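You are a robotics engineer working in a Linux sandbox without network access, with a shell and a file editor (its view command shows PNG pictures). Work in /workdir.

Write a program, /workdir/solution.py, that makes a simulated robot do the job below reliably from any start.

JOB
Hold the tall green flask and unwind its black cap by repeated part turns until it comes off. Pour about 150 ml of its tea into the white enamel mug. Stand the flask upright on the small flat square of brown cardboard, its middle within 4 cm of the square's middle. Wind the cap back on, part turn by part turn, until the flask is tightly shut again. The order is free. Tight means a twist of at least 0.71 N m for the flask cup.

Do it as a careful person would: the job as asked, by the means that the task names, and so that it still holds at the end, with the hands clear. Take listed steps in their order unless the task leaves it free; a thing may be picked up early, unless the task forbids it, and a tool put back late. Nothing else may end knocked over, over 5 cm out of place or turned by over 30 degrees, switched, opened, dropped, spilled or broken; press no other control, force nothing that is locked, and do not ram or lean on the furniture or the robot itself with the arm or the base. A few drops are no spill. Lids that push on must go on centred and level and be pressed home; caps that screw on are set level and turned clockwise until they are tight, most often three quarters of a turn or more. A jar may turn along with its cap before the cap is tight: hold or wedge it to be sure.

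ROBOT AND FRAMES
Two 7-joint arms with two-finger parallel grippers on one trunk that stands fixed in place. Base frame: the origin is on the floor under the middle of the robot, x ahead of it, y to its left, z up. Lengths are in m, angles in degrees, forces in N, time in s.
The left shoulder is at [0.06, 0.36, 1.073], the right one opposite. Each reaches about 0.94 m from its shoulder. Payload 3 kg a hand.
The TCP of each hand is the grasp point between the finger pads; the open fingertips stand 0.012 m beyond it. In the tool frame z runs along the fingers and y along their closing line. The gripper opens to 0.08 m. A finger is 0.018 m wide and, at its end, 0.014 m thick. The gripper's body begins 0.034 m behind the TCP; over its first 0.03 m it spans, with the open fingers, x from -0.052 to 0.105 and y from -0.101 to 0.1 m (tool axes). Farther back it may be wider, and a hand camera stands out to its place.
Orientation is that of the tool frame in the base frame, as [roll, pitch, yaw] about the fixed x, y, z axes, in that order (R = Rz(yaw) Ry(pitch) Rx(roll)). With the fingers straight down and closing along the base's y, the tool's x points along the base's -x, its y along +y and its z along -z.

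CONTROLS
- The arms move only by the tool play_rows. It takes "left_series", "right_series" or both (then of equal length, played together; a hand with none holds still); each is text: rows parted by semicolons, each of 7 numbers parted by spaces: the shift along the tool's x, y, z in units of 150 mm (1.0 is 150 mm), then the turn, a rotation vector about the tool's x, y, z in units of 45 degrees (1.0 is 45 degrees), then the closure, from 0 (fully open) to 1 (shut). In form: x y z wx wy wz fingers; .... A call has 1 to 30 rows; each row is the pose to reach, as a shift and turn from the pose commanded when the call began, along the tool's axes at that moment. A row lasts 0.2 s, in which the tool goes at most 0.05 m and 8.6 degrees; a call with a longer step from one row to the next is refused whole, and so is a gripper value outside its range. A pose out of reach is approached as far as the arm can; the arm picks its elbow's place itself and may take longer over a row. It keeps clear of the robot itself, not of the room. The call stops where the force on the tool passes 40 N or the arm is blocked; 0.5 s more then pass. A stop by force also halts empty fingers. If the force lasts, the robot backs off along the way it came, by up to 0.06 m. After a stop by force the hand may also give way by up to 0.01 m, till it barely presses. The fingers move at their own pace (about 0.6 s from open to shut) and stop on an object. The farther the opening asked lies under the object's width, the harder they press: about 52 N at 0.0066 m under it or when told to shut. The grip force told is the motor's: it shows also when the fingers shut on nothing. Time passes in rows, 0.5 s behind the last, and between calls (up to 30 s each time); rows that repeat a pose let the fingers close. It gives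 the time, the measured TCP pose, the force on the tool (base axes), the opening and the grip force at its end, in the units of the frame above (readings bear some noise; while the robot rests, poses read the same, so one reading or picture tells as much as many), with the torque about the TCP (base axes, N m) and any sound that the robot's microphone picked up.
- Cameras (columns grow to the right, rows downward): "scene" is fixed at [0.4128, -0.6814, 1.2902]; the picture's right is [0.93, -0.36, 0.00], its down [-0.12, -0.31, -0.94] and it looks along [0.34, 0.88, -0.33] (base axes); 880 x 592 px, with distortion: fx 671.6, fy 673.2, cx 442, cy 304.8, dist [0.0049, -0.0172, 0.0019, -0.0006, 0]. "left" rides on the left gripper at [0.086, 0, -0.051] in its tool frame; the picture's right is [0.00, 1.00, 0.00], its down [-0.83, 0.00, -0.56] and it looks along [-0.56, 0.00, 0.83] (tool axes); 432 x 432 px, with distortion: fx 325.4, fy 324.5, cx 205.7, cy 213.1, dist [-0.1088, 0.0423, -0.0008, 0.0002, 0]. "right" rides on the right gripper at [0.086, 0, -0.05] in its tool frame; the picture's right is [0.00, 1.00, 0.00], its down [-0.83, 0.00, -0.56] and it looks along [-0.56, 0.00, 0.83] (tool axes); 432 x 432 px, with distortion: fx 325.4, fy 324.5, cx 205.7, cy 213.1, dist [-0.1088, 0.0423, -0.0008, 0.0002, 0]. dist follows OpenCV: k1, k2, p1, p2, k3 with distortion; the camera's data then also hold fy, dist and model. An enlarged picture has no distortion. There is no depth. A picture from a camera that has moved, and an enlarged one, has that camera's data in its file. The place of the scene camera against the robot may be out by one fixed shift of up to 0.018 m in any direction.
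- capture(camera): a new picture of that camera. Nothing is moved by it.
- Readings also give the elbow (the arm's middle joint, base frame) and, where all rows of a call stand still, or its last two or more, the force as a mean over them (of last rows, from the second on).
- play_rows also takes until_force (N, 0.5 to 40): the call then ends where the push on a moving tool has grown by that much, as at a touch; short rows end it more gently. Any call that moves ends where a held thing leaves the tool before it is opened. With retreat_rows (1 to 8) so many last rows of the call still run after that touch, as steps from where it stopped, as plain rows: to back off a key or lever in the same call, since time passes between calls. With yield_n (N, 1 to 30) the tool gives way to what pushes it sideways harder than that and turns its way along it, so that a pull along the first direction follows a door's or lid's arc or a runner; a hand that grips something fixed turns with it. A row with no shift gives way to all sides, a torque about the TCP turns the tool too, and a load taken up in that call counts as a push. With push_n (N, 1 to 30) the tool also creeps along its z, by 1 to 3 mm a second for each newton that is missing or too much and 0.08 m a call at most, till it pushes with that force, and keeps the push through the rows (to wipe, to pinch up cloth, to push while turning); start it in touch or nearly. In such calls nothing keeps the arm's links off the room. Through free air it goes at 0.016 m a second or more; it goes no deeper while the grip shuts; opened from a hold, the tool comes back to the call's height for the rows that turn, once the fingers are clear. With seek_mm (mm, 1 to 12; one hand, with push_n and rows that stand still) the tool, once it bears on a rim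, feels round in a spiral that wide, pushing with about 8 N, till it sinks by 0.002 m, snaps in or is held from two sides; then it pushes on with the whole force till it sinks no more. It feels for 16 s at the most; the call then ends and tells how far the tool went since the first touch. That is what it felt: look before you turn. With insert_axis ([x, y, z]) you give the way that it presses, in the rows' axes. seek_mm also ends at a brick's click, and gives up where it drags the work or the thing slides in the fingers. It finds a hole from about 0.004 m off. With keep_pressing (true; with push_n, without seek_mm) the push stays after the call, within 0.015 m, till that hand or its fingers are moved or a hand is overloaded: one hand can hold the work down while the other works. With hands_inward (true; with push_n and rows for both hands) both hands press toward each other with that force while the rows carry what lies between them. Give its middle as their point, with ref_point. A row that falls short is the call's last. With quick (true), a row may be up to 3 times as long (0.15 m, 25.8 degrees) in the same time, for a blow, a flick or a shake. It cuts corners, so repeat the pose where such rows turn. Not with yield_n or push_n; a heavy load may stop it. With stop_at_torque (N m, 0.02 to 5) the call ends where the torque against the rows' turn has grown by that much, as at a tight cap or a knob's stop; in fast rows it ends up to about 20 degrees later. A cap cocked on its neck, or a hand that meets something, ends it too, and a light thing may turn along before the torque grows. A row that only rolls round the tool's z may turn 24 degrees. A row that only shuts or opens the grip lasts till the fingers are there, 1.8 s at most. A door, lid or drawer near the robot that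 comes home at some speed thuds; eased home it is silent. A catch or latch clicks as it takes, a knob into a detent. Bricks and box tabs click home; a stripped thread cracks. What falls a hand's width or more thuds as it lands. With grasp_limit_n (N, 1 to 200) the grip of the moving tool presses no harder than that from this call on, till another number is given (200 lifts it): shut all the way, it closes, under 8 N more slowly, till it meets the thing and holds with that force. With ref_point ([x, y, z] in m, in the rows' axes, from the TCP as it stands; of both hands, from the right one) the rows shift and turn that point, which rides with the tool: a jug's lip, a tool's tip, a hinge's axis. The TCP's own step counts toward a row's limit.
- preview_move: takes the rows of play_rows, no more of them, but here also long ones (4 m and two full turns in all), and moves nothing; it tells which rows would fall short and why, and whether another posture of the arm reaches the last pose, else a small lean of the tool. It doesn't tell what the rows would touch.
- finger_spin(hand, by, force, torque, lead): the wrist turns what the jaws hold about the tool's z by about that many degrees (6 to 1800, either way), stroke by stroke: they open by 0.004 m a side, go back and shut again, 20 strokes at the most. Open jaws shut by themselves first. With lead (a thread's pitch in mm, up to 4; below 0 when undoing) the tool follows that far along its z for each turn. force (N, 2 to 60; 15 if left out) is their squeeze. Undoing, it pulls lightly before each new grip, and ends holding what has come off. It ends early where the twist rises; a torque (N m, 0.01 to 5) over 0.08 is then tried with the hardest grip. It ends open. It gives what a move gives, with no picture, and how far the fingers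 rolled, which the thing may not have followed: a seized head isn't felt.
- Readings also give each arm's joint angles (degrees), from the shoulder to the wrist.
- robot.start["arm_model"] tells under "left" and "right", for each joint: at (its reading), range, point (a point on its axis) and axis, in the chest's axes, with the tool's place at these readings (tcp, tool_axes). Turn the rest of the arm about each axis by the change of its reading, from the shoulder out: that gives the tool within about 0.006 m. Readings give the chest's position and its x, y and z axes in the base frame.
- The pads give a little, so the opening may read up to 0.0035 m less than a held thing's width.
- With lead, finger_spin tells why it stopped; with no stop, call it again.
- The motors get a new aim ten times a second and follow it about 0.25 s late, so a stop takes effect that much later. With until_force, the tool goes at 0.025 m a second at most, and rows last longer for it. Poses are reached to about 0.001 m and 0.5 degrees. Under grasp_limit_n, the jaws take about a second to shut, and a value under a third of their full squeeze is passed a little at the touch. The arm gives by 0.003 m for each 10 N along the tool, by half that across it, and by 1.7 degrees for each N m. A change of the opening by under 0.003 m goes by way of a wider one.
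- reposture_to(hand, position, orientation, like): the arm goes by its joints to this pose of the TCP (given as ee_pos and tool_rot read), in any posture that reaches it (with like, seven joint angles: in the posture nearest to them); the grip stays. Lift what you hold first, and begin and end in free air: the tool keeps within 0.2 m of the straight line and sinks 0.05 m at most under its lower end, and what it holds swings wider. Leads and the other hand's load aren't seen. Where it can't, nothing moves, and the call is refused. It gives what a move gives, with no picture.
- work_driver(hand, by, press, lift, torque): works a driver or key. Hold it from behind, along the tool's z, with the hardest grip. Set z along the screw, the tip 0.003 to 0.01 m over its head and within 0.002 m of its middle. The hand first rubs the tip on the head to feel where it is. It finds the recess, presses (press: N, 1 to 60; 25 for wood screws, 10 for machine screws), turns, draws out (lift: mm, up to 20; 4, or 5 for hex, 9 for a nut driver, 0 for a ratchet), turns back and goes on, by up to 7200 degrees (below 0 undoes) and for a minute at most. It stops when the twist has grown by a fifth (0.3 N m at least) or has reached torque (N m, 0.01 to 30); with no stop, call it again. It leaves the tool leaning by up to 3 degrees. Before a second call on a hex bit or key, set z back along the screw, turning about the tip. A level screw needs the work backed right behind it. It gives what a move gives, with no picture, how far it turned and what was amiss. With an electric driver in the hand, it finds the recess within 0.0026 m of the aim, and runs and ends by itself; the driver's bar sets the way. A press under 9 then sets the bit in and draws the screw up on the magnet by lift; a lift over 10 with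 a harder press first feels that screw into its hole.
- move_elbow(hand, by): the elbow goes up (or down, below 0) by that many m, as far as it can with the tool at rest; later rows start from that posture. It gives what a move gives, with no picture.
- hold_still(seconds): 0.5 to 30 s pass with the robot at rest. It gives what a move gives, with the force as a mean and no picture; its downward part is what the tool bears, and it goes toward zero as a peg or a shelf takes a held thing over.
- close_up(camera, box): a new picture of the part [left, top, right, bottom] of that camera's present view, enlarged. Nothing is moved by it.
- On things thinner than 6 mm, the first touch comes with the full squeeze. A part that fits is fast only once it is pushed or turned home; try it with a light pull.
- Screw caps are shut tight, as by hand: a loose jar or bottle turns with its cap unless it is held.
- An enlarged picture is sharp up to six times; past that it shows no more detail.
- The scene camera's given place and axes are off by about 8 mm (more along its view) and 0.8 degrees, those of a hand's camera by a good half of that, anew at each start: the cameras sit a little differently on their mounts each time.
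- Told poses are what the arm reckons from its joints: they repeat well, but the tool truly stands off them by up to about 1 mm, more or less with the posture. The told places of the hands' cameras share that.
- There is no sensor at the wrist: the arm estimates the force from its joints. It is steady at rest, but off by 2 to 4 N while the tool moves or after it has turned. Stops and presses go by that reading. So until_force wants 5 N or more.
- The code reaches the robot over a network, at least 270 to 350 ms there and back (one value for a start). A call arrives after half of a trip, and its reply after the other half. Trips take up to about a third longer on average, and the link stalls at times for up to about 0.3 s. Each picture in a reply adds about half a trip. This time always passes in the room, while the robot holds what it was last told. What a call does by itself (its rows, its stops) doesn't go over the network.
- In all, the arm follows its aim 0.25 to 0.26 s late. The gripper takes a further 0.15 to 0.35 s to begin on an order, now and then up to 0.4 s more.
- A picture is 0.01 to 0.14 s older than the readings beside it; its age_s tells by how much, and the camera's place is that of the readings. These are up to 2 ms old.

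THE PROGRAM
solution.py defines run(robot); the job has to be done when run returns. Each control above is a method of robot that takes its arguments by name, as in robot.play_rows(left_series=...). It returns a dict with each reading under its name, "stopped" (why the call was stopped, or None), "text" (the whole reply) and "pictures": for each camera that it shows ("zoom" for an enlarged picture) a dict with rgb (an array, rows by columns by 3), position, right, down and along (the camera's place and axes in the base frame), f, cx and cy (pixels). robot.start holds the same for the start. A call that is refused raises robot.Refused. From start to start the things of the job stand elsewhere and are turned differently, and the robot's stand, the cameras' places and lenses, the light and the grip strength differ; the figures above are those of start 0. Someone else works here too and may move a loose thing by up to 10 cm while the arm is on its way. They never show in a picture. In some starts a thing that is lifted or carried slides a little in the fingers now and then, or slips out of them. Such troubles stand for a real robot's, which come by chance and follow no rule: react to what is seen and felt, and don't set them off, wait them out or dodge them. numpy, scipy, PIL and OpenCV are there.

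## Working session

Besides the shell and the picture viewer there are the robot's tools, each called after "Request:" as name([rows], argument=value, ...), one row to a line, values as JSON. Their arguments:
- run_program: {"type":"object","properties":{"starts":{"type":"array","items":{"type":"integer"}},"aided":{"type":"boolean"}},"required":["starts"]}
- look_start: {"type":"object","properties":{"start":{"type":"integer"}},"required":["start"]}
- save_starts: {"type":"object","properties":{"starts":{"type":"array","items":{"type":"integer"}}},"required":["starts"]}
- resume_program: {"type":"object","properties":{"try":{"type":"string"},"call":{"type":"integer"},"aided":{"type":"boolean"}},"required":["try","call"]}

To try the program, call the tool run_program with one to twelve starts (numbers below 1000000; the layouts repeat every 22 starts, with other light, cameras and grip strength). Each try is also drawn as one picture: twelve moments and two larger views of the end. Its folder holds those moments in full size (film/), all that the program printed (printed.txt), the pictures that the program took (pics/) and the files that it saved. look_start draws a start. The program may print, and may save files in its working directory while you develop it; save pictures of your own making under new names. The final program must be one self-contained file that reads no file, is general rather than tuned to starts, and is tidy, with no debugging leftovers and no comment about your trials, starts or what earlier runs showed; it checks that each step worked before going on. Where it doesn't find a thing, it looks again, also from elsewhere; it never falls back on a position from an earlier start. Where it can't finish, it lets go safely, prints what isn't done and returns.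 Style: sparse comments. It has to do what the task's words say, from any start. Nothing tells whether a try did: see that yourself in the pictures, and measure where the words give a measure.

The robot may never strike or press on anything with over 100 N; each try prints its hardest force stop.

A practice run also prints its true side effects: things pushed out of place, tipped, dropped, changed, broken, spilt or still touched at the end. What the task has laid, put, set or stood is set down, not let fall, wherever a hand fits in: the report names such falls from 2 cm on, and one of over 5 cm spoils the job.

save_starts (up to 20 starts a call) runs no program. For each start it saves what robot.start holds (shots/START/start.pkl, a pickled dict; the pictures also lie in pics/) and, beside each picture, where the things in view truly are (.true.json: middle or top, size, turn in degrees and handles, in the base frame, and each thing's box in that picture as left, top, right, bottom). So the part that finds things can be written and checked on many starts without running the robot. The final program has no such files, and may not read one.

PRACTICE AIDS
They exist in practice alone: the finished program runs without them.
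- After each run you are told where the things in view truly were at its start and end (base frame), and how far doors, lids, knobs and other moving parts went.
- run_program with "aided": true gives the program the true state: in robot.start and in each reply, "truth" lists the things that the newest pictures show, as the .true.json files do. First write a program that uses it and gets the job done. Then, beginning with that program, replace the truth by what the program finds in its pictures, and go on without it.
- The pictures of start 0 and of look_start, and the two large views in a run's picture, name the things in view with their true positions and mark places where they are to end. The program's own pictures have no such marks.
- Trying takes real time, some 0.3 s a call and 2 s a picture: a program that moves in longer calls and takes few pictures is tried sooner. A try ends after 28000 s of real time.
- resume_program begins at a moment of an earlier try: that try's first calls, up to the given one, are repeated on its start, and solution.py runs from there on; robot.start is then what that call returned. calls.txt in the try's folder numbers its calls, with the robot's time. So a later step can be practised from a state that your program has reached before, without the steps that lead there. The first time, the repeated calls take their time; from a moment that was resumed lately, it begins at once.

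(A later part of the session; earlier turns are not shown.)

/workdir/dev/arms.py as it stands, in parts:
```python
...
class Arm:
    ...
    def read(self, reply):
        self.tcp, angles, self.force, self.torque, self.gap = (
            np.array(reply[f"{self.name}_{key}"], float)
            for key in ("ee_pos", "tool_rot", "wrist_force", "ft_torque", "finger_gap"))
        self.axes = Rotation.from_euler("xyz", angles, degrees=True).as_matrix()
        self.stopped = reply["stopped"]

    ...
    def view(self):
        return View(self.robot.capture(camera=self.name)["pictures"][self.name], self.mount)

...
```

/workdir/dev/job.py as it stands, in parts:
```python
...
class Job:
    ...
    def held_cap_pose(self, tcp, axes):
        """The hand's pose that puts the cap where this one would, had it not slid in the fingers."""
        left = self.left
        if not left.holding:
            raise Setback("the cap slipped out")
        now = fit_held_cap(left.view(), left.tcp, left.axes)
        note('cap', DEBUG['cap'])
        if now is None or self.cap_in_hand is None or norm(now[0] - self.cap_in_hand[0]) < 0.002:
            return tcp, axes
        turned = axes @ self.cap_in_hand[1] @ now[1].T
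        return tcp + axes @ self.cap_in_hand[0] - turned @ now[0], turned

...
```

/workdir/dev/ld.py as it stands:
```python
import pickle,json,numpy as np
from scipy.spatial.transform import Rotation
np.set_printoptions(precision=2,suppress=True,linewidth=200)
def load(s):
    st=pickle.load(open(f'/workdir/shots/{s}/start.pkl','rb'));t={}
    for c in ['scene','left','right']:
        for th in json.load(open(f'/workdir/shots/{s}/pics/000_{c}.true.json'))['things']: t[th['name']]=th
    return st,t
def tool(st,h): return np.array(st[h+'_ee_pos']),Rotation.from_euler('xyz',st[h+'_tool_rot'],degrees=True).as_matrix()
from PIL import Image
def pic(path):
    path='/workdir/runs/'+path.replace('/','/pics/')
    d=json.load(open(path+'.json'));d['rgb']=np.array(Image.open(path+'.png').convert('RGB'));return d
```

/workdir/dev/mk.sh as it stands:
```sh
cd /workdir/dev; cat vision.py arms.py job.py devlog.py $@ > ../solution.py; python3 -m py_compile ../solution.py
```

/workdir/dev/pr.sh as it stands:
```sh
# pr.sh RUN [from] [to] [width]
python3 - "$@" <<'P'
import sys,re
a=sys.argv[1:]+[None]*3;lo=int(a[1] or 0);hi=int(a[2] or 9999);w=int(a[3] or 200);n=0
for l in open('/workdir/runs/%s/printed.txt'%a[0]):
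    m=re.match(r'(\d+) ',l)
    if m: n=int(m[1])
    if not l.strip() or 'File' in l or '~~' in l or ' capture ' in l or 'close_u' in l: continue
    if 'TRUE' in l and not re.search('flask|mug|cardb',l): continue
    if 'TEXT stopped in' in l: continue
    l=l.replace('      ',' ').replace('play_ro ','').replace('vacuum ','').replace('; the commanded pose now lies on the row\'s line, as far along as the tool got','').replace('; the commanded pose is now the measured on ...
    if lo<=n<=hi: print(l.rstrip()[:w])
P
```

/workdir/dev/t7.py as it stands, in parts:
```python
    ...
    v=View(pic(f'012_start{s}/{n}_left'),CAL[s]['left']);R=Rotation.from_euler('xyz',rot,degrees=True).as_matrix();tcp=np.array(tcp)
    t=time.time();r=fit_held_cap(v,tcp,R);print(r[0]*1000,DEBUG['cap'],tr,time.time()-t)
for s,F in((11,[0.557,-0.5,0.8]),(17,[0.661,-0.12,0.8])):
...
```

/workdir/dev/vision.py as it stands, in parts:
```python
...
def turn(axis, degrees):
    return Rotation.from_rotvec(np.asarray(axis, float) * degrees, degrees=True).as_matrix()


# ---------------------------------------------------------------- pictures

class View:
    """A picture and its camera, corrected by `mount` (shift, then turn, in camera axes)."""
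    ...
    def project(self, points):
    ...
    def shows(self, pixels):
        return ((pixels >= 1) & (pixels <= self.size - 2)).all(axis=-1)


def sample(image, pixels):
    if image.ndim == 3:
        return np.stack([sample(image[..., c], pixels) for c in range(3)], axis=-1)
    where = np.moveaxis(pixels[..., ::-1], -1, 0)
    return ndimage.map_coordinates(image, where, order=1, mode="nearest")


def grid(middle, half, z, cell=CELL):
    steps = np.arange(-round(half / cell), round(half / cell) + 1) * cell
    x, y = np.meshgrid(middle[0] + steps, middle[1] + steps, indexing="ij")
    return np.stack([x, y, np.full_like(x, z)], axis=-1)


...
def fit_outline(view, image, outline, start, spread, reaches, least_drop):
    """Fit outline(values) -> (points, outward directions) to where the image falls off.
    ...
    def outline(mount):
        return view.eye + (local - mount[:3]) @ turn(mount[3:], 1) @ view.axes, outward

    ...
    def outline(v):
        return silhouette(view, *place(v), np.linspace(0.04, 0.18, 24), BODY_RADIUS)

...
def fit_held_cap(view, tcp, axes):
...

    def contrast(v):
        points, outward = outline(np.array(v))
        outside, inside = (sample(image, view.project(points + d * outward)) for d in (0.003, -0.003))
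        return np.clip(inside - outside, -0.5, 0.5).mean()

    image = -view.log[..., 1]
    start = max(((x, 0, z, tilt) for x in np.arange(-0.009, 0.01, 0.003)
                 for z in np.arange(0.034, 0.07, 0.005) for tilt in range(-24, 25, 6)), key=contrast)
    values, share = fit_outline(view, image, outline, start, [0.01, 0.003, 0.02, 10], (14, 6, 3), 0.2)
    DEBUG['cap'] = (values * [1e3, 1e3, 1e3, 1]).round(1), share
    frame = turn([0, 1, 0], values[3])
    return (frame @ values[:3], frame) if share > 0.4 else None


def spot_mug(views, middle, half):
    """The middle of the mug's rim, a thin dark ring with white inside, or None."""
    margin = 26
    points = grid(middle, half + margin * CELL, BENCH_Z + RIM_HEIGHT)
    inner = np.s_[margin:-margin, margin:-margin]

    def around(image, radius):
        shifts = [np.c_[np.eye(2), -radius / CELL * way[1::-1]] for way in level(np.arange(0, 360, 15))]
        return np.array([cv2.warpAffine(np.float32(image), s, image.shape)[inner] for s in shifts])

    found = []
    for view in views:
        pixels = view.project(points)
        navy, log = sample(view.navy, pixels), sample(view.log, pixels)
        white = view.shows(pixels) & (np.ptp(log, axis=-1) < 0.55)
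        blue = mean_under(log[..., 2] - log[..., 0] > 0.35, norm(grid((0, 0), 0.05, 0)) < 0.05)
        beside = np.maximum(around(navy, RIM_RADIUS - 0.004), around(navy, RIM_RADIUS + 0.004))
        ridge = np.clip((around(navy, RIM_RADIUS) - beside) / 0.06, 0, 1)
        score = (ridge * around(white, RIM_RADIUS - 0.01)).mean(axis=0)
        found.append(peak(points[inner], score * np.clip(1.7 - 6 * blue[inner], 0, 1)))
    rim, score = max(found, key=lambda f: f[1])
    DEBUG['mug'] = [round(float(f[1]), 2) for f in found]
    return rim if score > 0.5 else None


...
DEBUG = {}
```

View /workdir/pics/a.png

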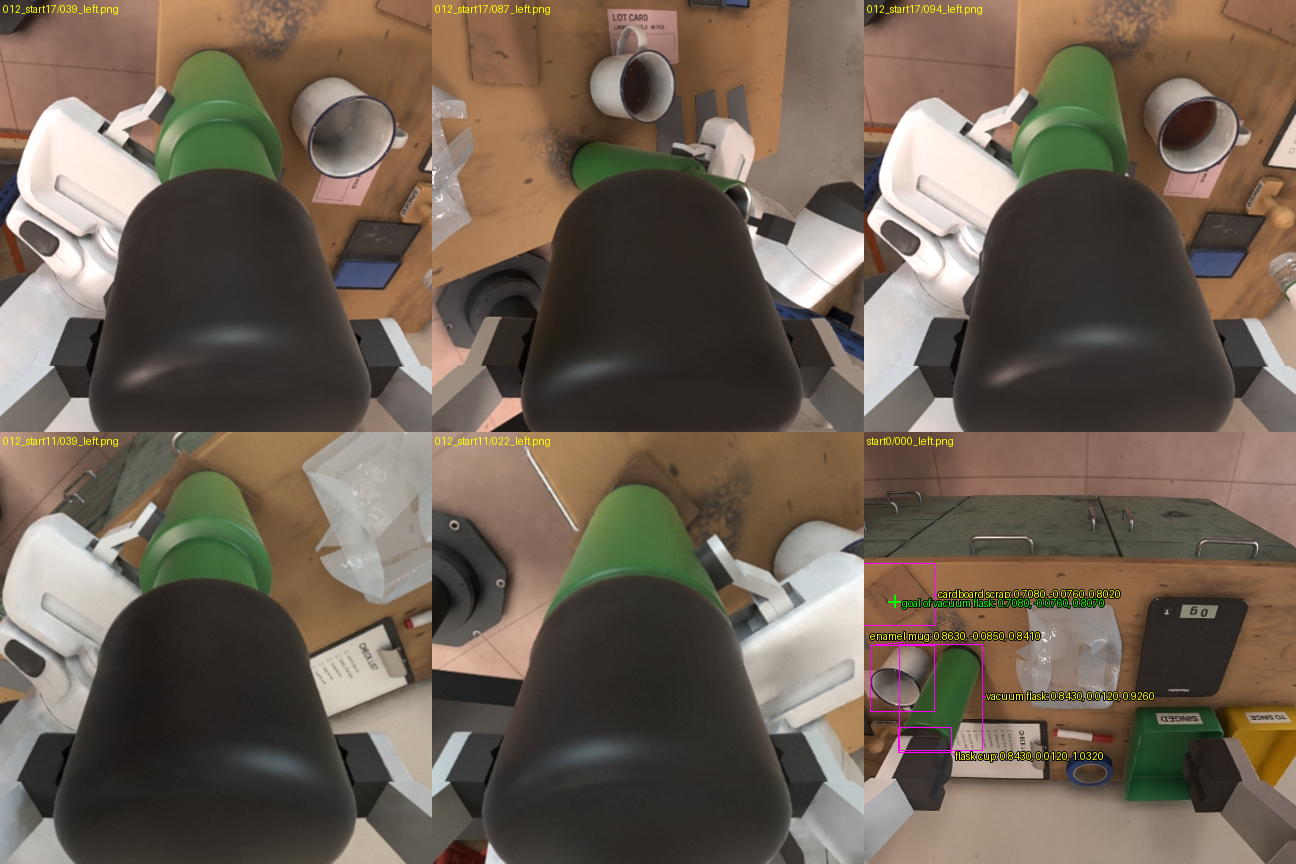

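View /workdir/start0/pics/000_scene.png

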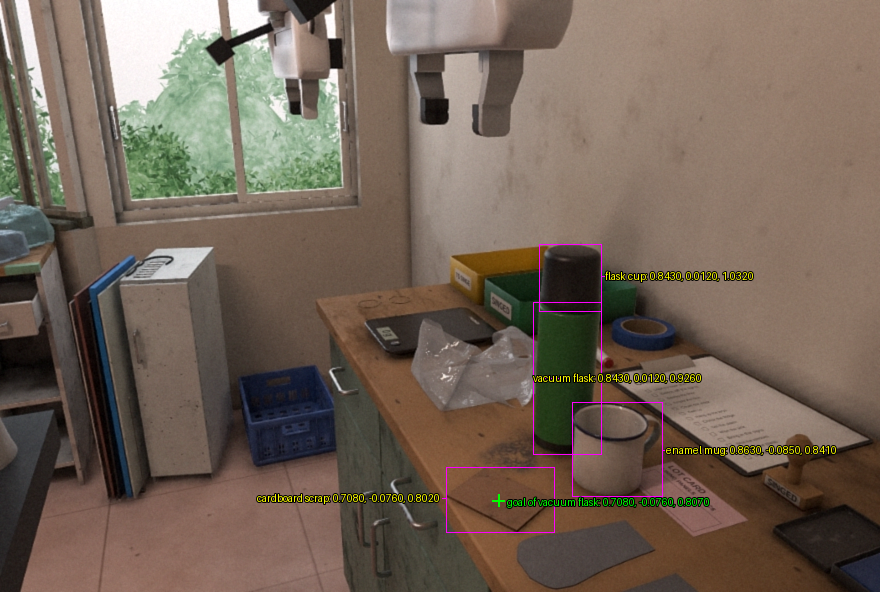

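```bash
cd /workdir; sh dev/pr.sh 012_start11 24 60 330; cat runs/012_start11/calls.txt | tail -8 | cut -c1-400; nproc; free -g
```

```text
24  L t50.0 [0.4255,-0.3488,1.055] [175.5,11.4,97.2] F[4.1,2.3,2.7] T[0.24,-0.06,-0.08] gap 0.0715 61 q[53,44,16,61,-13,65,-14] | R F[-1.4,-1.4,-9.2] T[-0.11,0.38,-0.21] 0.0715
 TRUE flask [0.437, -0.369, 0.934] 136.0 12 inhand [-23.6  -0.3   8.6]
 TRUE flask cup [0.427, -0.35, 1.041] 95.0 12 inhand [ 1.4  0.2 14.1]
25  L t51.2 [0.4252,-0.3478,1.0565] [175.5,11.4,97.3] F[6.9,2.6,-4.8] T[-0.45,0.14,-0.05] gap 0.0715 62 q[53,43,16,61,-13,65,-14] | R F[-3.7,1.6,-1.6] T[0.36,0.04,-0.04] 0.0715
 TRUE flask [0.437, -0.368, 0.936] 136.0 12 inhand [-23.1  -0.3   8.8]
 TRUE flask cup [0.427, -0.349, 1.043] 96.0 12 inhand [ 1.3  0.6 13.6]
## pull 0.0017
26  L t55.2 [0.4248,-0.3478,1.0558] [175.8,11.7,97.2] F[3.6,2.1,-0.2] T[-0.12,0.23,-0.03] gap 0.0715 62 q[53,43,16,62,-13,64,-14] | R F[-1.0,0.7,-8.0] T[0.01,-0.02,-0.13] 0.0715
 TRUE flask [0.437, -0.368, 0.935] 136.0 12 inhand [-22.9  -0.7   9. ]
 TRUE flask cup [0.426, -0.35, 1.043] 176.0 11 inhand [ 0.3 -0.  13. ]
27  L t56.5 [0.4247,-0.3473,1.0604] [176.0,11.6,97.0] F[2.6,2.6,0.0] T[-0.06,0.23,-0.11] gap 0.0715 62 q[53,43,17,61,-12,65,-15] | R F[-1.0,0.4,-5.4] T[-0.04,0.05,-0.08] 0.0715
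 TRUE flask [0.438, -0.369, 0.935] 136.0 12 inhand [-23.2   0.4   8.7]
 TRUE flask cup [0.426, -0.349, 1.047] 176.0 11 inhand [ 0.9  0.1 13.5]
## pull 0.0046
28 {'until_force': 15} L t59.8 [0.4187,-0.3356,1.1206] [176.0,11.7,97.5] F[1.5,-1.0,1.6] T[0.13,0.27,0.07] gap 0.0715 62 q[53,40,17,58,-12,71,-15] | R F[-0.4,0.3,-5.0] T[-0.14,0.11,-0.11] 0.0715
 TRUE flask [0.438, -0.368, 0.935] 136.0 12 inhand [-22.9  -0.2   9.3]
 TRUE flask cup [0.42, -0.338, 1.107] 176.0 11 inhand [ 0.3  0.  13.9]
31  L t62.9 [0.3821,-0.2643,1.1608] [175.8,11.4,97.5] F[0.5,-1.0,1.2] T[0.04,0.19,0.06] gap 0.0000 47 q[47,20,19,83,-8,66,-15] | R F[0.0,0.6,-6.6] T[0.1,0.04,-0.12] 0.0715
 STOPPED stopped in row 3 (left hand): the held thing left the tool
 TEXT heard: thud | stopped in row 3 (left hand): the held thing left the tool
Traceback (most recent call last):
<run_path>.Setback: the left arm stopped short (stopped in row 3 (left hand): the held thing left the tool)
24 50.0 s play_rows
25 51.2 s play_rows
26 55.2 s play_rows
27 56.5 s play_rows
28 59.8 s play_rows
29 60.1 s capture
30 60.6 s capture
31 62.9 s play_rows
2
               total        used        free      shared  buff/cache   available
Mem:               3           0           3           0           0           3
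Swap:              0           0           0
```

```bash
cd /workdir/dev; python3 - <<'P'
from ld import *
st,t=load(0)
for k,v in t.items(): print(k,{a:b for a,b in v.items() if a not in('name','box')})
for s in range(22):
    st,t=load(s)
    m=np.array(t['enamel mug']['centre'])
    o=[k for k in t if 'bag' in k][0]; c=[k for k in t if 'clip' in k][0]
    print(s,'mug',m[:2].round(3),t['enamel mug']['yaw'],'flask',(np.array(t['vacuum flask']['centre'])-m)[:2]*100,'card',(np.array(t['cardboard scrap']['centre'])-m)[:2]*100,'bag',(np.array(t[o]['centre'])-m)[:2]*100,'clip',(np.array(t[c]['centre'])-m)[:2]*100)
P
```

```text
vacuum flask {'centre': [0.843, 0.012, 0.926], 'size': [0.076, 0.076, 0.253], 'yaw': -85.0, 'tilt': 0, 'foot_top_z': [0.8, 1.053]}
enamel mug {'centre': [0.863, -0.085, 0.841], 'size': [0.118, 0.086, 0.08], 'yaw': 0.0, 'tilt': 1, 'foot_top_z': [0.8, 0.881], 'handles': [[0.919, -0.085, 0.852]]}
cardboard scrap {'centre': [0.708, -0.076, 0.802], 'size': [0.1, 0.075, 0.004], 'yaw': -62.0, 'tilt': 0, 'foot_top_z': [0.8, 0.804]}
flask cup {'centre': [0.843, 0.012, 1.032], 'size': [0.074, 0.072, 0.066], 'yaw': -85.0, 'tilt': 0, 'foot_top_z': [0.999, 1.065]}Traceback (most recent call last):
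  File "<stdin>", line 7, in <module>
IndexError: list index out of range
```

```bash
cd /workdir/dev; cat > t8.py <<'P'
from vision import *
from ld import *
CAL=pickle.load(open('cal.pkl','rb'))
for s in range(22):
    st,t=load(s)
    m=np.array(t['enamel mug']['centre'])
    print(s,'mug',m[:2].round(3),t['enamel mug']['yaw'],'flask',(np.array(t['vacuum flask']['centre'])-m)[:2]*100,'card',(np.array(t['cardboard scrap']['centre'])-m)[:2]*100)
ims=[]
for s in (1,17,11,3,9,6):
    st,t=load(s);m=np.array(t['enamel mug']['centre'])
    P=grid(m,0.42,0.8)
    im=np.zeros(P.shape)
    for v in [View(st['pictures']['scene'])]+[View(st['pictures'][h],CAL[s][h]) for h in ('left','right')]:
        px=v.project(P);ok=v.shows(px)
        if v.size[0]==432: ok&=~((px[...,1]>300)&(abs(px[...,0]-216)>110))
        im[ok]=sample(v.rgb,px)[ok]
    im=np.ascontiguousarray(im[::-1,::-1]).astype(np.uint8)
    for k in range(10,421,50):
        for j in range(10,421,50): cv2.circle(im,(k,j),1,(0,255,255),-1)
    cv2.putText(im,str(s),(5,20),0,0.7,(255,255,0),2);ims.append(im)
Image.fromarray(np.vstack([np.hstack(ims[:3]),np.hstack(ims[3:])])).save('../pics/b.png')
P
rm -f ../pics/b.png; python3 t8.py
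```

```text
0 mug [ 0.86 -0.09] 0.0 flask [-2.   9.7] card [-15.5   0.9]
1 mug [ 0.81 -0.14] 0.0 flask [-18.    2.1] card [ 4.5 11.7]
2 mug [ 0.81 -0.14] 0.0 flask [ 2.4 10.9] card [-14.8   3.2]
3 mug [ 0.86 -0.14] 0.0 flask [-0.9 15. ] card [-16.8   5.6]
4 mug [ 0.76 -0.14] 0.0 flask [ 1.2 12.9] card [-16.7   2. ]
5 mug [ 0.76 -0.18] 0.0 flask [-1.4 15.3] card [-13.9   4. ]
6 mug [ 0.86 -0.14] 0.0 flask [ 3.7 13. ] card [-9.2 11.6]
7 mug [ 0.76 -0.14] 0.0 flask [-2.8 11.2] card [-15.1  10.1]
8 mug [ 0.76 -0.18] 0.0 flask [ 1.1 11.4] card [-15.5   4.2]
9 mug [ 0.76 -0.14] 0.0 flask [-14.    1.2] card [-11.4  13.5]
10 mug [ 0.81 -0.14] 0.0 flask [-3.4 11.3] card [-15.9   8.6]
11 mug [ 0.48 -0.6 ] -45.0 flask [7.7 9.9] card [-3.2 20.6]
12 mug [ 0.76 -0.18] 0.0 flask [-3.4 12.7] card [-17.2   6.7]
13 mug [ 0.81 -0.14] 0.0 flask [-0.1 14.9] card [-16.1   2.9]
14 mug [ 0.76 -0.23] 0.0 flask [ 1.4 10.1] card [-13.5   9.6]
15 mug [ 0.76 -0.18] 0.0 flask [ 0.2 15.2] card [-11.8   0.8]
16 mug [ 0.81 -0.14] 0.0 flask [ 6.8 11.5] card [-10.2  13.3]
17 mug [ 0.81 -0.14] 0.0 flask [-15.2   1.5] card [ 5.7 14.2]
18 mug [ 0.76 -0.18] 0.0 flask [-11.7  13.6] card [-15.9  -0.6]
19 mug [ 0.76 -0.14] 0.0 flask [-15.5   0. ] card [-6.8 14.8]
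20 mug [ 0.52 -0.56] -45.0 flask [5.9 9.8] card [-6.5 15.3]
21 mug [ 0.81 -0.18] 0.0 flask [-7.1 15.7] card [-16.7   7. ]
```

View /workdir/pics/b.png

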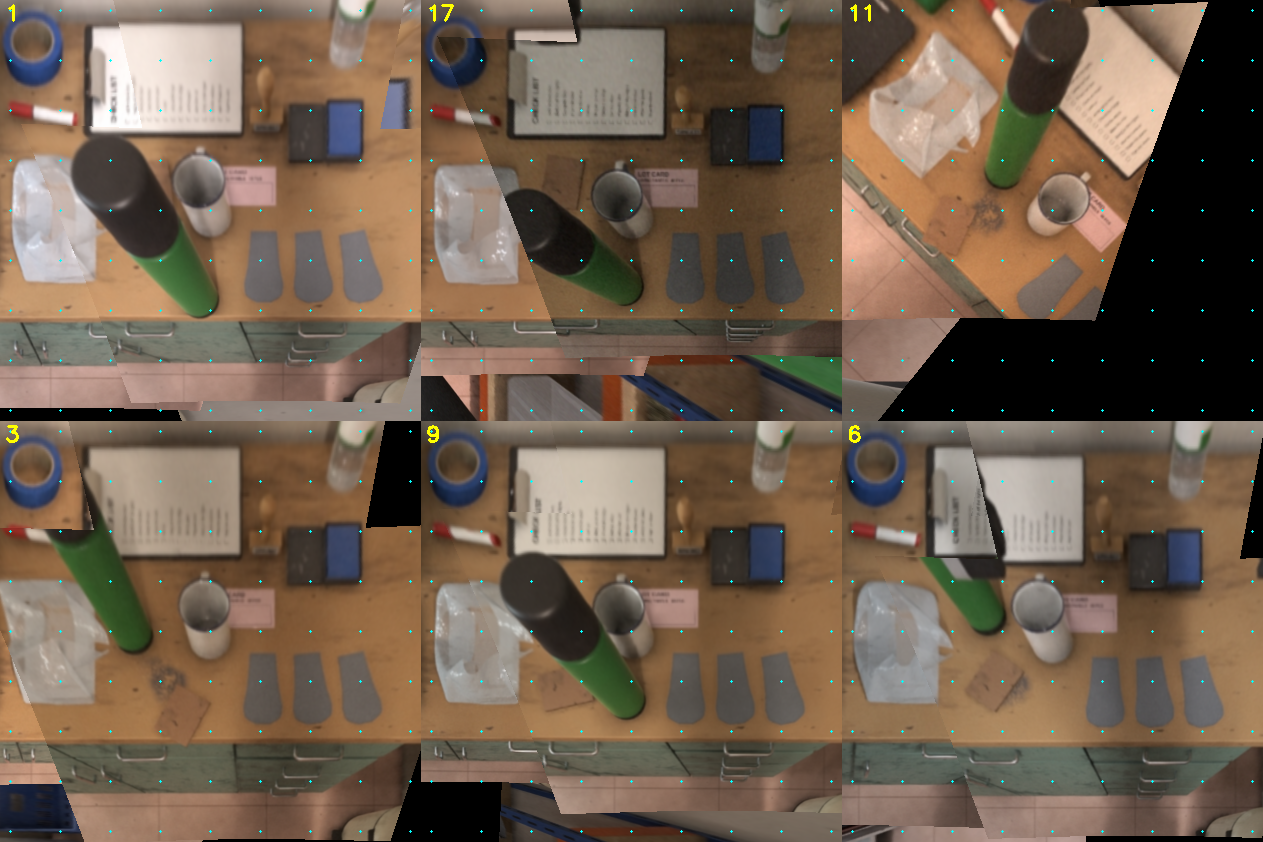

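```bash
cd /workdir/dev; python3 - <<'P'
s=open('vision.py').read()
old=s[s.index('    def contrast(v):'):s.index('def spot_mug')]
new='''    def contrast(v):
        points, outward = outline(np.array(v))
        outside, inside = (sample(image, view.project(points + d * outward)) for d in (0.002, -0.002))
        return np.clip(inside - outside, -0.5, 0.5).mean() - 3 * abs(v[0]) - 0.003 * abs(v[3])

    image = -view.log[..., 1]
    start = max(((x, 0, z, tilt) for x in np.arange(-0.009, 0.01, 0.003)
                 for z in np.arange(0.03, 0.068, 0.003) for tilt in range(-24, 25, 6)), key=contrast)
    values, share = fit_outline(view, image, outline, start, [0.003, 0.003, 0.01, 1.5], (10, 5, 3), 0.2)
    DEBUG['cap'] = (values * [1e3, 1e3, 1e3, 1]).round(1), share
    frame = turn([0, 1, 0], values[3])
    return (frame @ values[:3], frame) if share > 0.5 else None


'''
open('vision.py','w').write(s.replace(old,new))
P
head -6 t7.py | sed 's/r\[0\]\*1000/r and r[0]*1000/' > t9.py; python3 t9.py
```

```text
(no output)
```

```bash
cd /workdir/dev; head -7 t7.py | sed 's/r\[0\]\*1000/r and r[0]*1000/' > t9.py; python3 t9.py
```

```text
[ 3.37 -0.36 45.55] (array([ 4.2, -0.4, 45.5, -1.1]), np.float64(0.7540983606557377)) [2.4, 0.5, 12.5] 0.205460786819458
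[ 3.22 -1.74 47.26] (array([ 2.1, -1.7, 47.3,  1.4]), np.float64(0.7704918032786885)) 0 0.21955013275146484
[ 3.52 -0.83 45.48] (array([ 4.2, -0.8, 45.4, -0.8]), np.float64(0.7704918032786885)) 0 0.19931483268737793
[ 1.95 -1.15 47.48] (array([ 0.1, -1.1, 47.5,  2.3]), np.float64(0.7540983606557377)) [0.5, 0, 13.6] 0.20544719696044922
[ 1.43 -1.26 45.84] (array([ 1.6, -1.3, 45.8, -0.2]), np.float64(0.7213114754098361)) [2.1, 0, 13.3] 0.2053825855255127
```

```bash
cd /workdir/dev; sed -i 's/norm(now\[0\] - self.cap_in_hand\[0\]) < 0.002/norm(now[0] - self.cap_in_hand[0]) < 0.004/' job.py; sh mk.sh
```

```text
(no output)
```

Request:
run_program(starts=[0,17,9], aided=true)

```text
start 0: the program ran to its end; ended at 127 s after 77 calls; force stops 0; side effects: flask is still touched; flask/cap is still touched; picture: runs/015_start0/film.png
truly, at the start (base frame, m): vacuum flask middle [0.843, 0.012, 0.926], turned -85.0 degrees; enamel mug middle [0.863, -0.085, 0.841], turned 0.0 degrees; cardboard scrap middle [0.708, -0.076, 0.802], turned -62.0 degrees; flask cup middle [0.843, 0.012, 1.032], turned -85.0 degrees
truly, at the end (base frame, m): vacuum flask middle [0.753, -0.025, 0.945], turned -80.0 degrees; enamel mug middle [0.863, -0.085, 0.841], turned 0.0 degrees; cardboard scrap middle [0.709, -0.076, 0.802], turned -62.0 degrees; flask cup middle [0.8, 0.151, 1.151], turned -147.0 degrees; grey tongue panel middle [0.749, -0.19, 0.801], its own corners [[0.82, -0.216, 0.801], [0.82, -0.164, 0.801], [0.691, -0.156, 0.801], [0.691, -0.224, 0.801]], 100% lying open; lot card middle [0.91, -0.15, 0.8], turned -90.0 degrees; open plastic bag middle [0.827, 0.217, 0.824]; grey tongue panel middle [0.75, -0.285, 0.801], its own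 corners [[0.822, -0.304, 0.801], [0.817, -0.252, 0.801], [0.688, -0.258, 0.801], [0.695, -0.325, 0.801]], 100% lying open; middle top drawer middle [0.834, 0.09, 0.664], slid to 0.0 (shut 0.0, open 0.33); rubber stamp middle [1.03, -0.195, 0.839], turned -90.0 degrees; clipboard middle [1.12, 0.01, 0.809], turned 0.0 degrees; kitchen scale tare button middle [0.724, 0.375, 0.819], slid to -0.0 (shut 0.0, open 0.002); ink pad middle [1.01, -0.31, 0.808], turned 0.0 degrees; right top drawer middle [0.835, -0.33, 0.664], slid to 0.0 (shut 0.0, open 0.33); marker pen middle [1.05, 0.25, 0.809], turned 80.0 degrees; kitchen scale middle [0.81, 0.43, 0.809], turned -90.0 degrees
truly, parts that move: middle top drawer slides from 0 (shut) to 330 (open) mm: 0 at the start, 0 to 0 on the way, 0 at the end; right top drawer slides from 0 (shut) to 330 (open) mm: 0 at the start, 0 to 0 on the way, 0 at the end; kitchen scale tare button slides from 0 (shut) to 2 (open) mm: -0 at the start, -0 to -0 on the way, -0 at the end

start 17: the program ran to its end; ended at 119 s after 72 calls; force stops 0; side effects: flask is still touched; flask/cap is still touched; picture: runs/015_start17/film.png
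truly, at the start (base frame, m): vacuum flask middle [0.661, -0.12, 0.926], turned 168.0 degrees; enamel mug middle [0.813, -0.135, 0.841], turned 0.0 degrees; cardboard scrap middle [0.87, 0.007, 0.802], turned 171.0 degrees; flask cup middle [0.661, -0.12, 1.032], turned 168.0 degrees
truly, at the end (base frame, m): vacuum flask middle [0.702, -0.073, 0.942], turned 168.0 degrees; enamel mug middle [0.813, -0.135, 0.841], turned 0.0 degrees; cardboard scrap middle [0.87, 0.007, 0.802], turned 171.0 degrees; flask cup middle [0.753, 0.102, 1.15], turned 114.0 degrees; grey tongue panel middle [0.699, -0.24, 0.801], its own corners [[0.77, -0.266, 0.801], [0.77, -0.214, 0.801], [0.641, -0.206, 0.801], [0.641, -0.274, 0.801]], 100% lying open; lot card middle [0.86, -0.2, 0.8], turned -90.0 degrees; open plastic bag middle [0.777, 0.167, 0.824]; grey tongue panel middle [0.7, -0.335, 0.801], its own corners [[0.772, -0.354, 0.801], [0.767, -0.302, 0.801], [0.638, -0.308, 0.801], [0.645, -0.375, 0.801]], 100% lying open; rubber stamp middle [0.98, -0.245, 0.839], turned -90.0 degrees; grey tongue panel middle [0.7, -0.43, 0.801], its own corners [[0.774, -0.441, 0.801], [0.763, -0.39, 0.801], [0.635, -0.41, 0.801], [0.649, -0.475, 0.801]], 100% lying open; clipboard middle [1.07, -0.04, 0.809], turned 0.0 degrees; kitchen scale tare button middle [0.674, 0.325, 0.819], slid to -0.0 (shut 0.0, open 0.002); ink pad middle [0.96, -0.36, 0.808], turned 0.0 degrees; kitchen scale middle [0.76, 0.38, 0.809], turned -90.0 degrees
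truly, parts that move: right top drawer slides from 0 (shut) to 330 (open) mm: 0 at the start, 0 to 0 on the way, 0 at the end; middle top drawer slides from 0 (shut) to 330 (open) mm: 0 at the start, 0 to 0 on the way, 0 at the end; kitchen scale tare button slides from 0 (shut) to 2 (open) mm: -0 at the start, -0 to -0 on the way, -0 at the end

start 9: the program ran to its end; ended at 133 s after 83 calls; force stops 0; side effects: flask is still touched; flask/cap is still touched; picture: runs/015_start9/film.png
truly, at the start (base frame, m): vacuum flask middle [0.623, -0.123, 0.926], turned 151.0 degrees; enamel mug middle [0.763, -0.135, 0.841], turned 0.0 degrees; cardboard scrap middle [0.649, 0.0, 0.802], turned 103.0 degrees; flask cup middle [0.623, -0.123, 1.032], turned 151.0 degrees; open plastic bag middle [0.727, 0.167, 0.824]; kitchen scale tare button middle [0.624, 0.325, 0.819], slid to -0.0 (shut 0.0, open 0.002)
truly, at the end (base frame, m): vacuum flask middle [0.645, -0.079, 0.944], turned 161.0 degrees; enamel mug middle [0.763, -0.135, 0.841], turned 0.0 degrees; cardboard scrap middle [0.651, 0.0, 0.802], turned 103.0 degrees; flask cup middle [0.695, 0.1, 1.151], turned 89.0 degrees; grey tongue panel middle [0.649, -0.24, 0.801], its own corners [[0.72, -0.266, 0.801], [0.72, -0.214, 0.801], [0.591, -0.206, 0.801], [0.591, -0.274, 0.801]], 100% lying open; lot card middle [0.81, -0.2, 0.8], turned -90.0 degrees; open plastic bag middle [0.727, 0.167, 0.824]; grey tongue panel middle [0.65, -0.335, 0.801], its own corners [[0.722, -0.354, 0.801], [0.717, -0.302, 0.801], [0.588, -0.308, 0.801], [0.595, -0.375, 0.801]], 100% lying open; rubber stamp middle [0.93, -0.245, 0.839], turned -90.0 degrees; grey tongue panel middle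 [0.65, -0.43, 0.801], its own corners [[0.724, -0.441, 0.801], [0.713, -0.39, 0.801], [0.585, -0.41, 0.801], [0.599, -0.475, 0.801]], 100% lying open; clipboard middle [1.02, -0.04, 0.809], turned 0.0 degrees; ink pad middle [0.91, -0.36, 0.808], turned 0.0 degrees; marker pen middle [0.95, 0.2, 0.809], turned 80.0 degrees
truly, parts that move: kitchen scale tare button slides from 0 (shut) to 2 (open) mm: -0 at the start, -0 to -0 on the way, -0 at the end; right top drawer slides from 0 (shut) to 330 (open) mm: 0 at the start, 0 to 0 on the way, 0 at the end; middle top drawer slides from 0 (shut) to 330 (open) mm: 0 at the start, 0 to 0 on the way, 0 at the end
```

```bash
cd /workdir; sh dev/pr.sh 015_start0 0 100 170 | grep -v TRUE
```

```text
## STEP survey None None None
## STEP uncap [0.84 0.01 0.8 ] [ 0.85  -0.084  0.879] [ 0.704 -0.076  0.804]
1 repostu  R t4.9 [0.7268,-0.1619,1.1097] [81.2,-90.0,155.3] F[-2.6,1.6,3.8] T[-0.62,0.19,-0.08] gap 0.0799 0 q[-4,15,11,115,117,58,41]
## flask 0 (array([0.8479, 0.0185, 0.8   ]), array([ 0., -0.,  1.])) (array([0.2, 0.2]), np.float64(1.0))
## refresh [ 0.848 -0.084  0.879] [0.72] None 0.0298
3  R t7.8 [0.7708,-0.0934,0.9899] [135.4,-89.9,100.6] F[-1.7,2.4,3.4] T[-0.49,-0.05,-0.16] gap 0.0799 0 q[1,35,13,102,124,56,30]
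## flask 1 (array([0.8448, 0.0138, 0.8   ]), array([ 0., -0.,  1.])) (array([-0.2, -0.6]), np.float64(0.9583333333333334))
## refresh None [0.41] None 0.0015
5  R t10.1 [0.8086,-0.0421,0.9504] [110.8,-89.9,125.3] F[-1.9,1.3,3.1] T[-0.47,0.0,-0.11] gap 0.0799 0 q[6,47,13,87,124,51,30]
## flask 2 (array([0.8436, 0.0125, 0.8   ]), array([ 0., -0.,  1.])) (array([0.2, 0.2]), np.float64(0.9583333333333334))
## refresh None [0.38] None 0.0012
7  R t12.8 [0.8402,0.0077,0.9499] [-23.9,-89.8,-100.3] F[0.8,2.5,3.3] T[-0.45,0.0,0.09] gap 0.0799 0 q[11,56,13,72,124,45,33]
8  R t14.8 [0.8401,0.0081,0.9502] [-35.3,-89.7,-88.9] F[-0.9,2.8,3.4] T[-0.47,-0.02,-0.04] gap 0.0733 52 q[11,56,13,72,124,45,33]
10  R t17.0 [0.782,0.0176,0.965] [-153.1,-89.6,34.0] F[-1.5,1.8,-4.9] T[-0.32,-0.02,-0.14] gap 0.0733 52 q[9,46,16,87,122,49,31]
## firm 0.0018
12  R t19.2 [0.7401,-0.0245,0.9669] [89.0,-89.7,151.6] F[0.0,2.1,-4.3] T[-0.47,-0.08,0.01] gap 0.0733 52 q[4,38,17,102,124,55,26]
## firm 0.0027
14  R t21.5 [0.7013,-0.0804,0.9665] [-62.3,-89.8,-59.6] F[-1.0,1.6,-5.1] T[-0.51,-0.04,-0.12] gap 0.0733 52 q[-1,30,16,115,126,60,23]
## firm 0.0031
16 {'until_force': 8} R t24.8 [0.7015,-0.0795,0.9541] [-53.8,-89.8,-68.1] F[0.2,-0.7,-2.6] T[-0.24,0.1,0.33] gap 0.0733 53 q[-1,32,16,115,127,61,22]
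 STOPPED stopped in row 10 (right hand): the force on the tool changed by as much as was asked
## rest 0.0001
## lean 6
17  R t25.8 [0.688,-0.0703,0.9568] [94.1,-83.9,144.0] F[3.6,0.4,-4.3] T[-0.15,0.07,0.4] gap 0.0733 52 q[0,30,16,117,128,60,14]
## firm 0.0049
19  L t31.8 [0.677,-0.0557,1.1136] [175.2,-3.6,18.2] F[-3.4,2.8,1.5] T[-0.27,-0.32,-0.16] gap 0.0799 0 q[18,35,24,66,-14,76,-122] | R F[0.2,0.2,-5.7] T[0.04,0.1,0.21] 0.0
20  L t32.8 [0.6789,-0.0582,1.0898] [175.2,-3.6,18.2] F[-2.2,4.1,3.2] T[-0.42,-0.11,-0.15] gap 0.0799 0 q[18,36,24,68,-15,73,-121] | R F[1.5,-0.1,-5.6] T[-0.15,0.18,0.36]
21 {'until_force': 10} L t35.7 [0.6835,-0.0611,1.0429] [174.8,-3.2,18.3] F[-1.4,-0.7,0.1] T[0.08,-0.03,0.09] gap 0.0799 0 q[18,38,24,72,-15,67,-121] | R F[0.5,-0.6,-4.9] 
22 {'grasp_limit_n': 200} L t37.5 [0.6835,-0.0608,1.0428] [174.9,-3.3,18.3] F[-2.5,-0.4,1.2] T[0.15,-0.01,0.12] gap 0.0718 52 q[18,38,24,72,-15,67,-121] | R F[1.2,-1.4,-6
23  L t40.2 [0.6834,-0.0611,1.0437] [175.6,4.6,98.0] F[-0.3,-0.9,-0.5] T[0.24,0.05,-0.01] gap 0.0718 52 q[26,36,11,72,-7,66,-44] | R F[2.2,-1.1,-5.7] T[-0.09,0.27,0.26] 0
24  L t41.4 [0.683,-0.0605,1.0458] [175.4,4.5,98.0] F[0.9,-1.0,-8.9] T[0.09,-0.17,0.04] gap 0.0718 52 q[26,36,11,73,-7,66,-44] | R F[0.2,-1.0,1.2] T[0.07,0.1,0.36] 0.0733
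## pull 0.0022
25  L t45.4 [0.6828,-0.061,1.0448] [175.5,4.4,98.2] F[0.8,0.4,-0.4] T[0.26,0.15,-0.09] gap 0.0724 52 q[26,36,12,72,-8,66,-44] | R F[-0.9,-2.3,-5.3] T[0.03,0.13,0.19] 0.07
26  L t46.6 [0.683,-0.0603,1.0467] [175.5,4.3,98.2] F[1.0,-1.0,-8.7] T[0.26,-0.02,-0.02] gap 0.0724 52 q[26,36,12,72,-8,66,-44] | R F[0.2,-2.2,1.5] T[-0.1,0.15,0.23] 0.07
## pull 0.0019
27  L t50.8 [0.6827,-0.0604,1.046] [175.4,4.4,97.9] F[-1.5,0.9,0.0] T[0.09,-0.13,0.02] gap 0.0729 52 q[25,36,12,72,-8,66,-44] | R F[0.3,0.0,-5.2] T[-0.12,0.23,0.0] 0.0733
28  L t52.0 [0.6831,-0.0606,1.0475] [175.4,4.4,97.9] F[0.4,-0.3,-8.2] T[0.37,-0.19,0.15] gap 0.0729 51 q[25,36,13,72,-8,66,-44] | R F[-1.1,-0.9,0.6] T[-0.04,0.24,0.09] 0.
## pull 0.0014
29  L t56.0 [0.6834,-0.0607,1.0469] [175.5,4.4,98.2] F[1.6,-0.9,-1.1] T[0.14,-0.09,0.01] gap 0.0731 52 q[27,36,11,72,-7,66,-44] | R F[1.4,-1.3,-5.1] T[-0.15,0.36,0.33] 0.
30  L t57.3 [0.683,-0.0604,1.0487] [175.4,4.4,98.1] F[2.2,-1.5,-8.7] T[0.25,-0.18,0.01] gap 0.0731 52 q[27,36,11,72,-7,66,-44] | R F[0.0,-0.6,0.1] T[0.22,0.21,0.28] 0.073
## pull 0.0018
31  L t61.6 [0.6831,-0.0607,1.0478] [175.7,4.4,98.1] F[-0.6,-1.0,-0.6] T[0.19,0.09,0.04] gap 0.0733 52 q[26,36,11,72,-7,66,-44] | R F[0.6,-0.7,-4.1] T[-0.06,0.15,0.21] 0.
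32  L t62.9 [0.6827,-0.0605,1.0524] [175.8,4.4,97.9] F[0.5,-2.1,-0.3] T[0.2,0.18,0.03] gap 0.0733 52 q[26,36,12,72,-7,67,-45] | R F[1.3,-0.1,-4.3] T[0.0,0.08,0.17] 0.0733
## pull 0.0046
## cap (array([-1.7, -0.1, 39.1,  4.7]), np.float64(0.7377049180327869))
34 {'until_force': 15} L t66.9 [0.6767,-0.0563,1.114] [175.7,4.5,98.5] F[-1.9,0.8,-1.7] T[0.07,-0.06,-0.17] gap 0.0733 52 q[26,34,12,66,-6,74,-44] | R F[0.9,0.1,-4.5] T[-
## STEP pour [0.8436 0.0125 0.8   ] [ 0.85  -0.084  0.879] [ 0.704 -0.076  0.804]
## firm 0.7157
36  R t68.6 [0.7006,-0.0796,0.9597] [25.2,-89.7,-147.2] F[0.0,0.2,-4.9] T[-0.06,-0.03,0.06] gap 0.0733 52 q[-1,31,17,115,127,61,22]
37 {'until_force': 8} R t70.7 [0.7011,-0.0793,0.9543] [29.3,-89.8,-151.3] F[-0.3,0.0,-1.7] T[-0.27,0.21,0.04] gap 0.0733 52 q[-1,32,16,115,127,61,21]
 STOPPED stopped in row 6 (right hand): the force on the tool changed by as much as was asked
38  R t72.1 [0.7006,-0.0793,0.9545] [31.1,-89.8,-153.1] F[0.0,0.8,2.2] T[-0.31,0.14,0.07] gap 0.0799 0 q[-1,32,16,115,127,61,21]
39  R t74.5 [0.6553,-0.1514,0.9537] [35.0,-89.9,-157.0] F[0.3,0.5,0.4] T[-0.19,0.07,0.11] gap 0.0799 0 q[-7,24,14,127,122,68,21]
## flask 1 (array([ 0.705 , -0.0749,  0.8   ]), array([-0.,  0.,  1.])) (array([0.2, 0.4]), np.float64(0.9791666666666666))
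## refresh [ 0.848 -0.084  0.879] [0.89] None 0.0888
41  R t76.5 [0.6706,-0.1312,0.9499] [28.3,-89.9,-149.7] F[1.2,-1.5,-1.5] T[-0.05,-0.15,0.37] gap 0.0799 0 q[-6,27,15,123,123,67,21]
## flask 2 (array([ 0.7046, -0.0753,  0.8   ]), array([-0.,  0.,  1.])) (array([0. , 0.2]), np.float64(1.0))
## refresh [ 0.848 -0.086  0.879] [0.75] None 0.0288
43  R t79.3 [0.7014,-0.0806,0.9502] [26.9,-89.9,-148.8] F[-0.8,-1.2,0.0] T[-0.19,0.07,-0.01] gap 0.0799 0 q[-2,32,17,114,126,61,21]
44  R t81.3 [0.7016,-0.0808,0.9505] [33.6,-89.9,-155.6] F[-0.5,0.5,0.0] T[-0.14,0.0,-0.04] gap 0.0733 52 q[-2,32,17,114,126,61,21]
46  L t85.5 [0.8,0.1532,1.1552] [141.0,-10.2,2.7] F[-1.6,-0.5,-1.7] T[0.33,-0.18,0.14] gap 0.0733 52 q[-17,35,37,73,18,60,-176] | R F[-0.2,-0.4,0.2] T[-0.22,-0.14,0.16] 0
## mug [ 0.8515 -0.0824  0.8782] [0.96]
48  R t88.7 [0.7494,-0.0298,0.9676] [-150.2,-89.5,29.9] F[-0.7,-0.7,-6.8] T[-0.23,0.12,-0.1] gap 0.0733 52 q[3,39,17,100,124,54,27]
## firm 0.0091
## tea 0.0 0.0 (0.009, 0.0, 51) 0.8833
51  R t92.5 [0.7499,-0.0292,0.931] [-89.7,-24.5,-30.6] F[-2.2,0.9,-6.5] T[-0.6,-0.11,-0.17] gap 0.0733 52 q[-4,45,26,98,122,52,86]
## firm 0.1245
53  R t96.9 [0.7497,-0.0295,0.965] [-79.2,-89.3,-41.3] F[1.2,-0.2,-4.8] T[-0.36,0.2,0.21] gap 0.0733 52 q[3,39,17,100,125,54,26]
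SETBACK the flask slid in the fingers
## firm 0.0088
## mug [ 0.8515 -0.0823  0.8783] [0.88]
56  R t99.2 [0.7486,-0.0294,0.9671] [93.7,-89.9,145.8] F[0.8,0.2,-7.1] T[-0.15,0.16,0.09] gap 0.0733 52 q[3,39,17,100,125,54,26]
## firm 0.0088
## tea 0 0.0 (0.009, 0.0, 51) 0.875
59  R t103.2 [0.7501,-0.03,0.9321] [-90.2,-24.6,-30.3] F[-0.6,-1.0,-7.5] T[-0.38,-0.11,0.01] gap 0.0733 51 q[-4,45,25,98,121,52,87]
## firm 0.1239
61  R t106.6 [0.7501,-0.0291,0.9662] [-90.5,-88.9,-29.7] F[-0.5,0.3,-5.6] T[-0.15,0.21,0.09] gap 0.0733 52 q[3,39,17,100,124,54,27]
SETBACK the flask slid in the fingers
## firm 0.009
## mug [ 0.8515 -0.0824  0.8783] [0.88]
64  R t109.2 [0.7486,-0.0301,0.9666] [87.7,-89.6,152.1] F[0.6,0.2,-6.4] T[-0.27,0.15,0.13] gap 0.0733 52 q[3,39,17,100,124,54,26]
## firm 0.0086
## tea 0 0.0 (0.009, 0.0, 51) 0.8917
67  R t113.3 [0.7495,-0.0292,0.9319] [-90.1,-24.8,-30.4] F[-1.0,-1.1,-9.2] T[-0.41,-0.31,0.0] gap 0.0733 51 q[-4,45,25,98,122,52,86]
## firm 0.1261
69  R t116.6 [0.7498,-0.0295,0.9663] [-81.7,-88.9,-39.0] F[-0.3,0.0,-6.8] T[-0.11,0.05,-0.04] gap 0.0733 52 q[2,39,18,100,124,54,27]
SETBACK the flask slid in the fingers
## firm 0.0088
## mug [ 0.8515 -0.0823  0.8783] [0.88]
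72  R t119.0 [0.7493,-0.0293,0.967] [57.6,-89.6,-177.8] F[-0.3,-1.2,-6.9] T[-0.21,0.21,-0.07] gap 0.0733 52 q[2,39,18,100,124,54,26]
## firm 0.0093
## tea 0 0.0 (0.009, 0.0, 51) 0.8667
75  R t122.9 [0.7493,-0.0299,0.9328] [-90.4,-24.9,-30.3] F[-0.2,0.2,-6.1] T[-0.6,-0.22,-0.09] gap 0.0733 52 q[-3,44,25,98,122,52,87]
## firm 0.1273
77  R t126.5 [0.75,-0.0296,0.9655] [-84.6,-88.8,-35.8] F[0.0,0.1,-6.7] T[-0.22,0.2,0.04] gap 0.0733 51 q[2,39,18,100,124,54,27]
SETBACK the flask slid in the fingers
```

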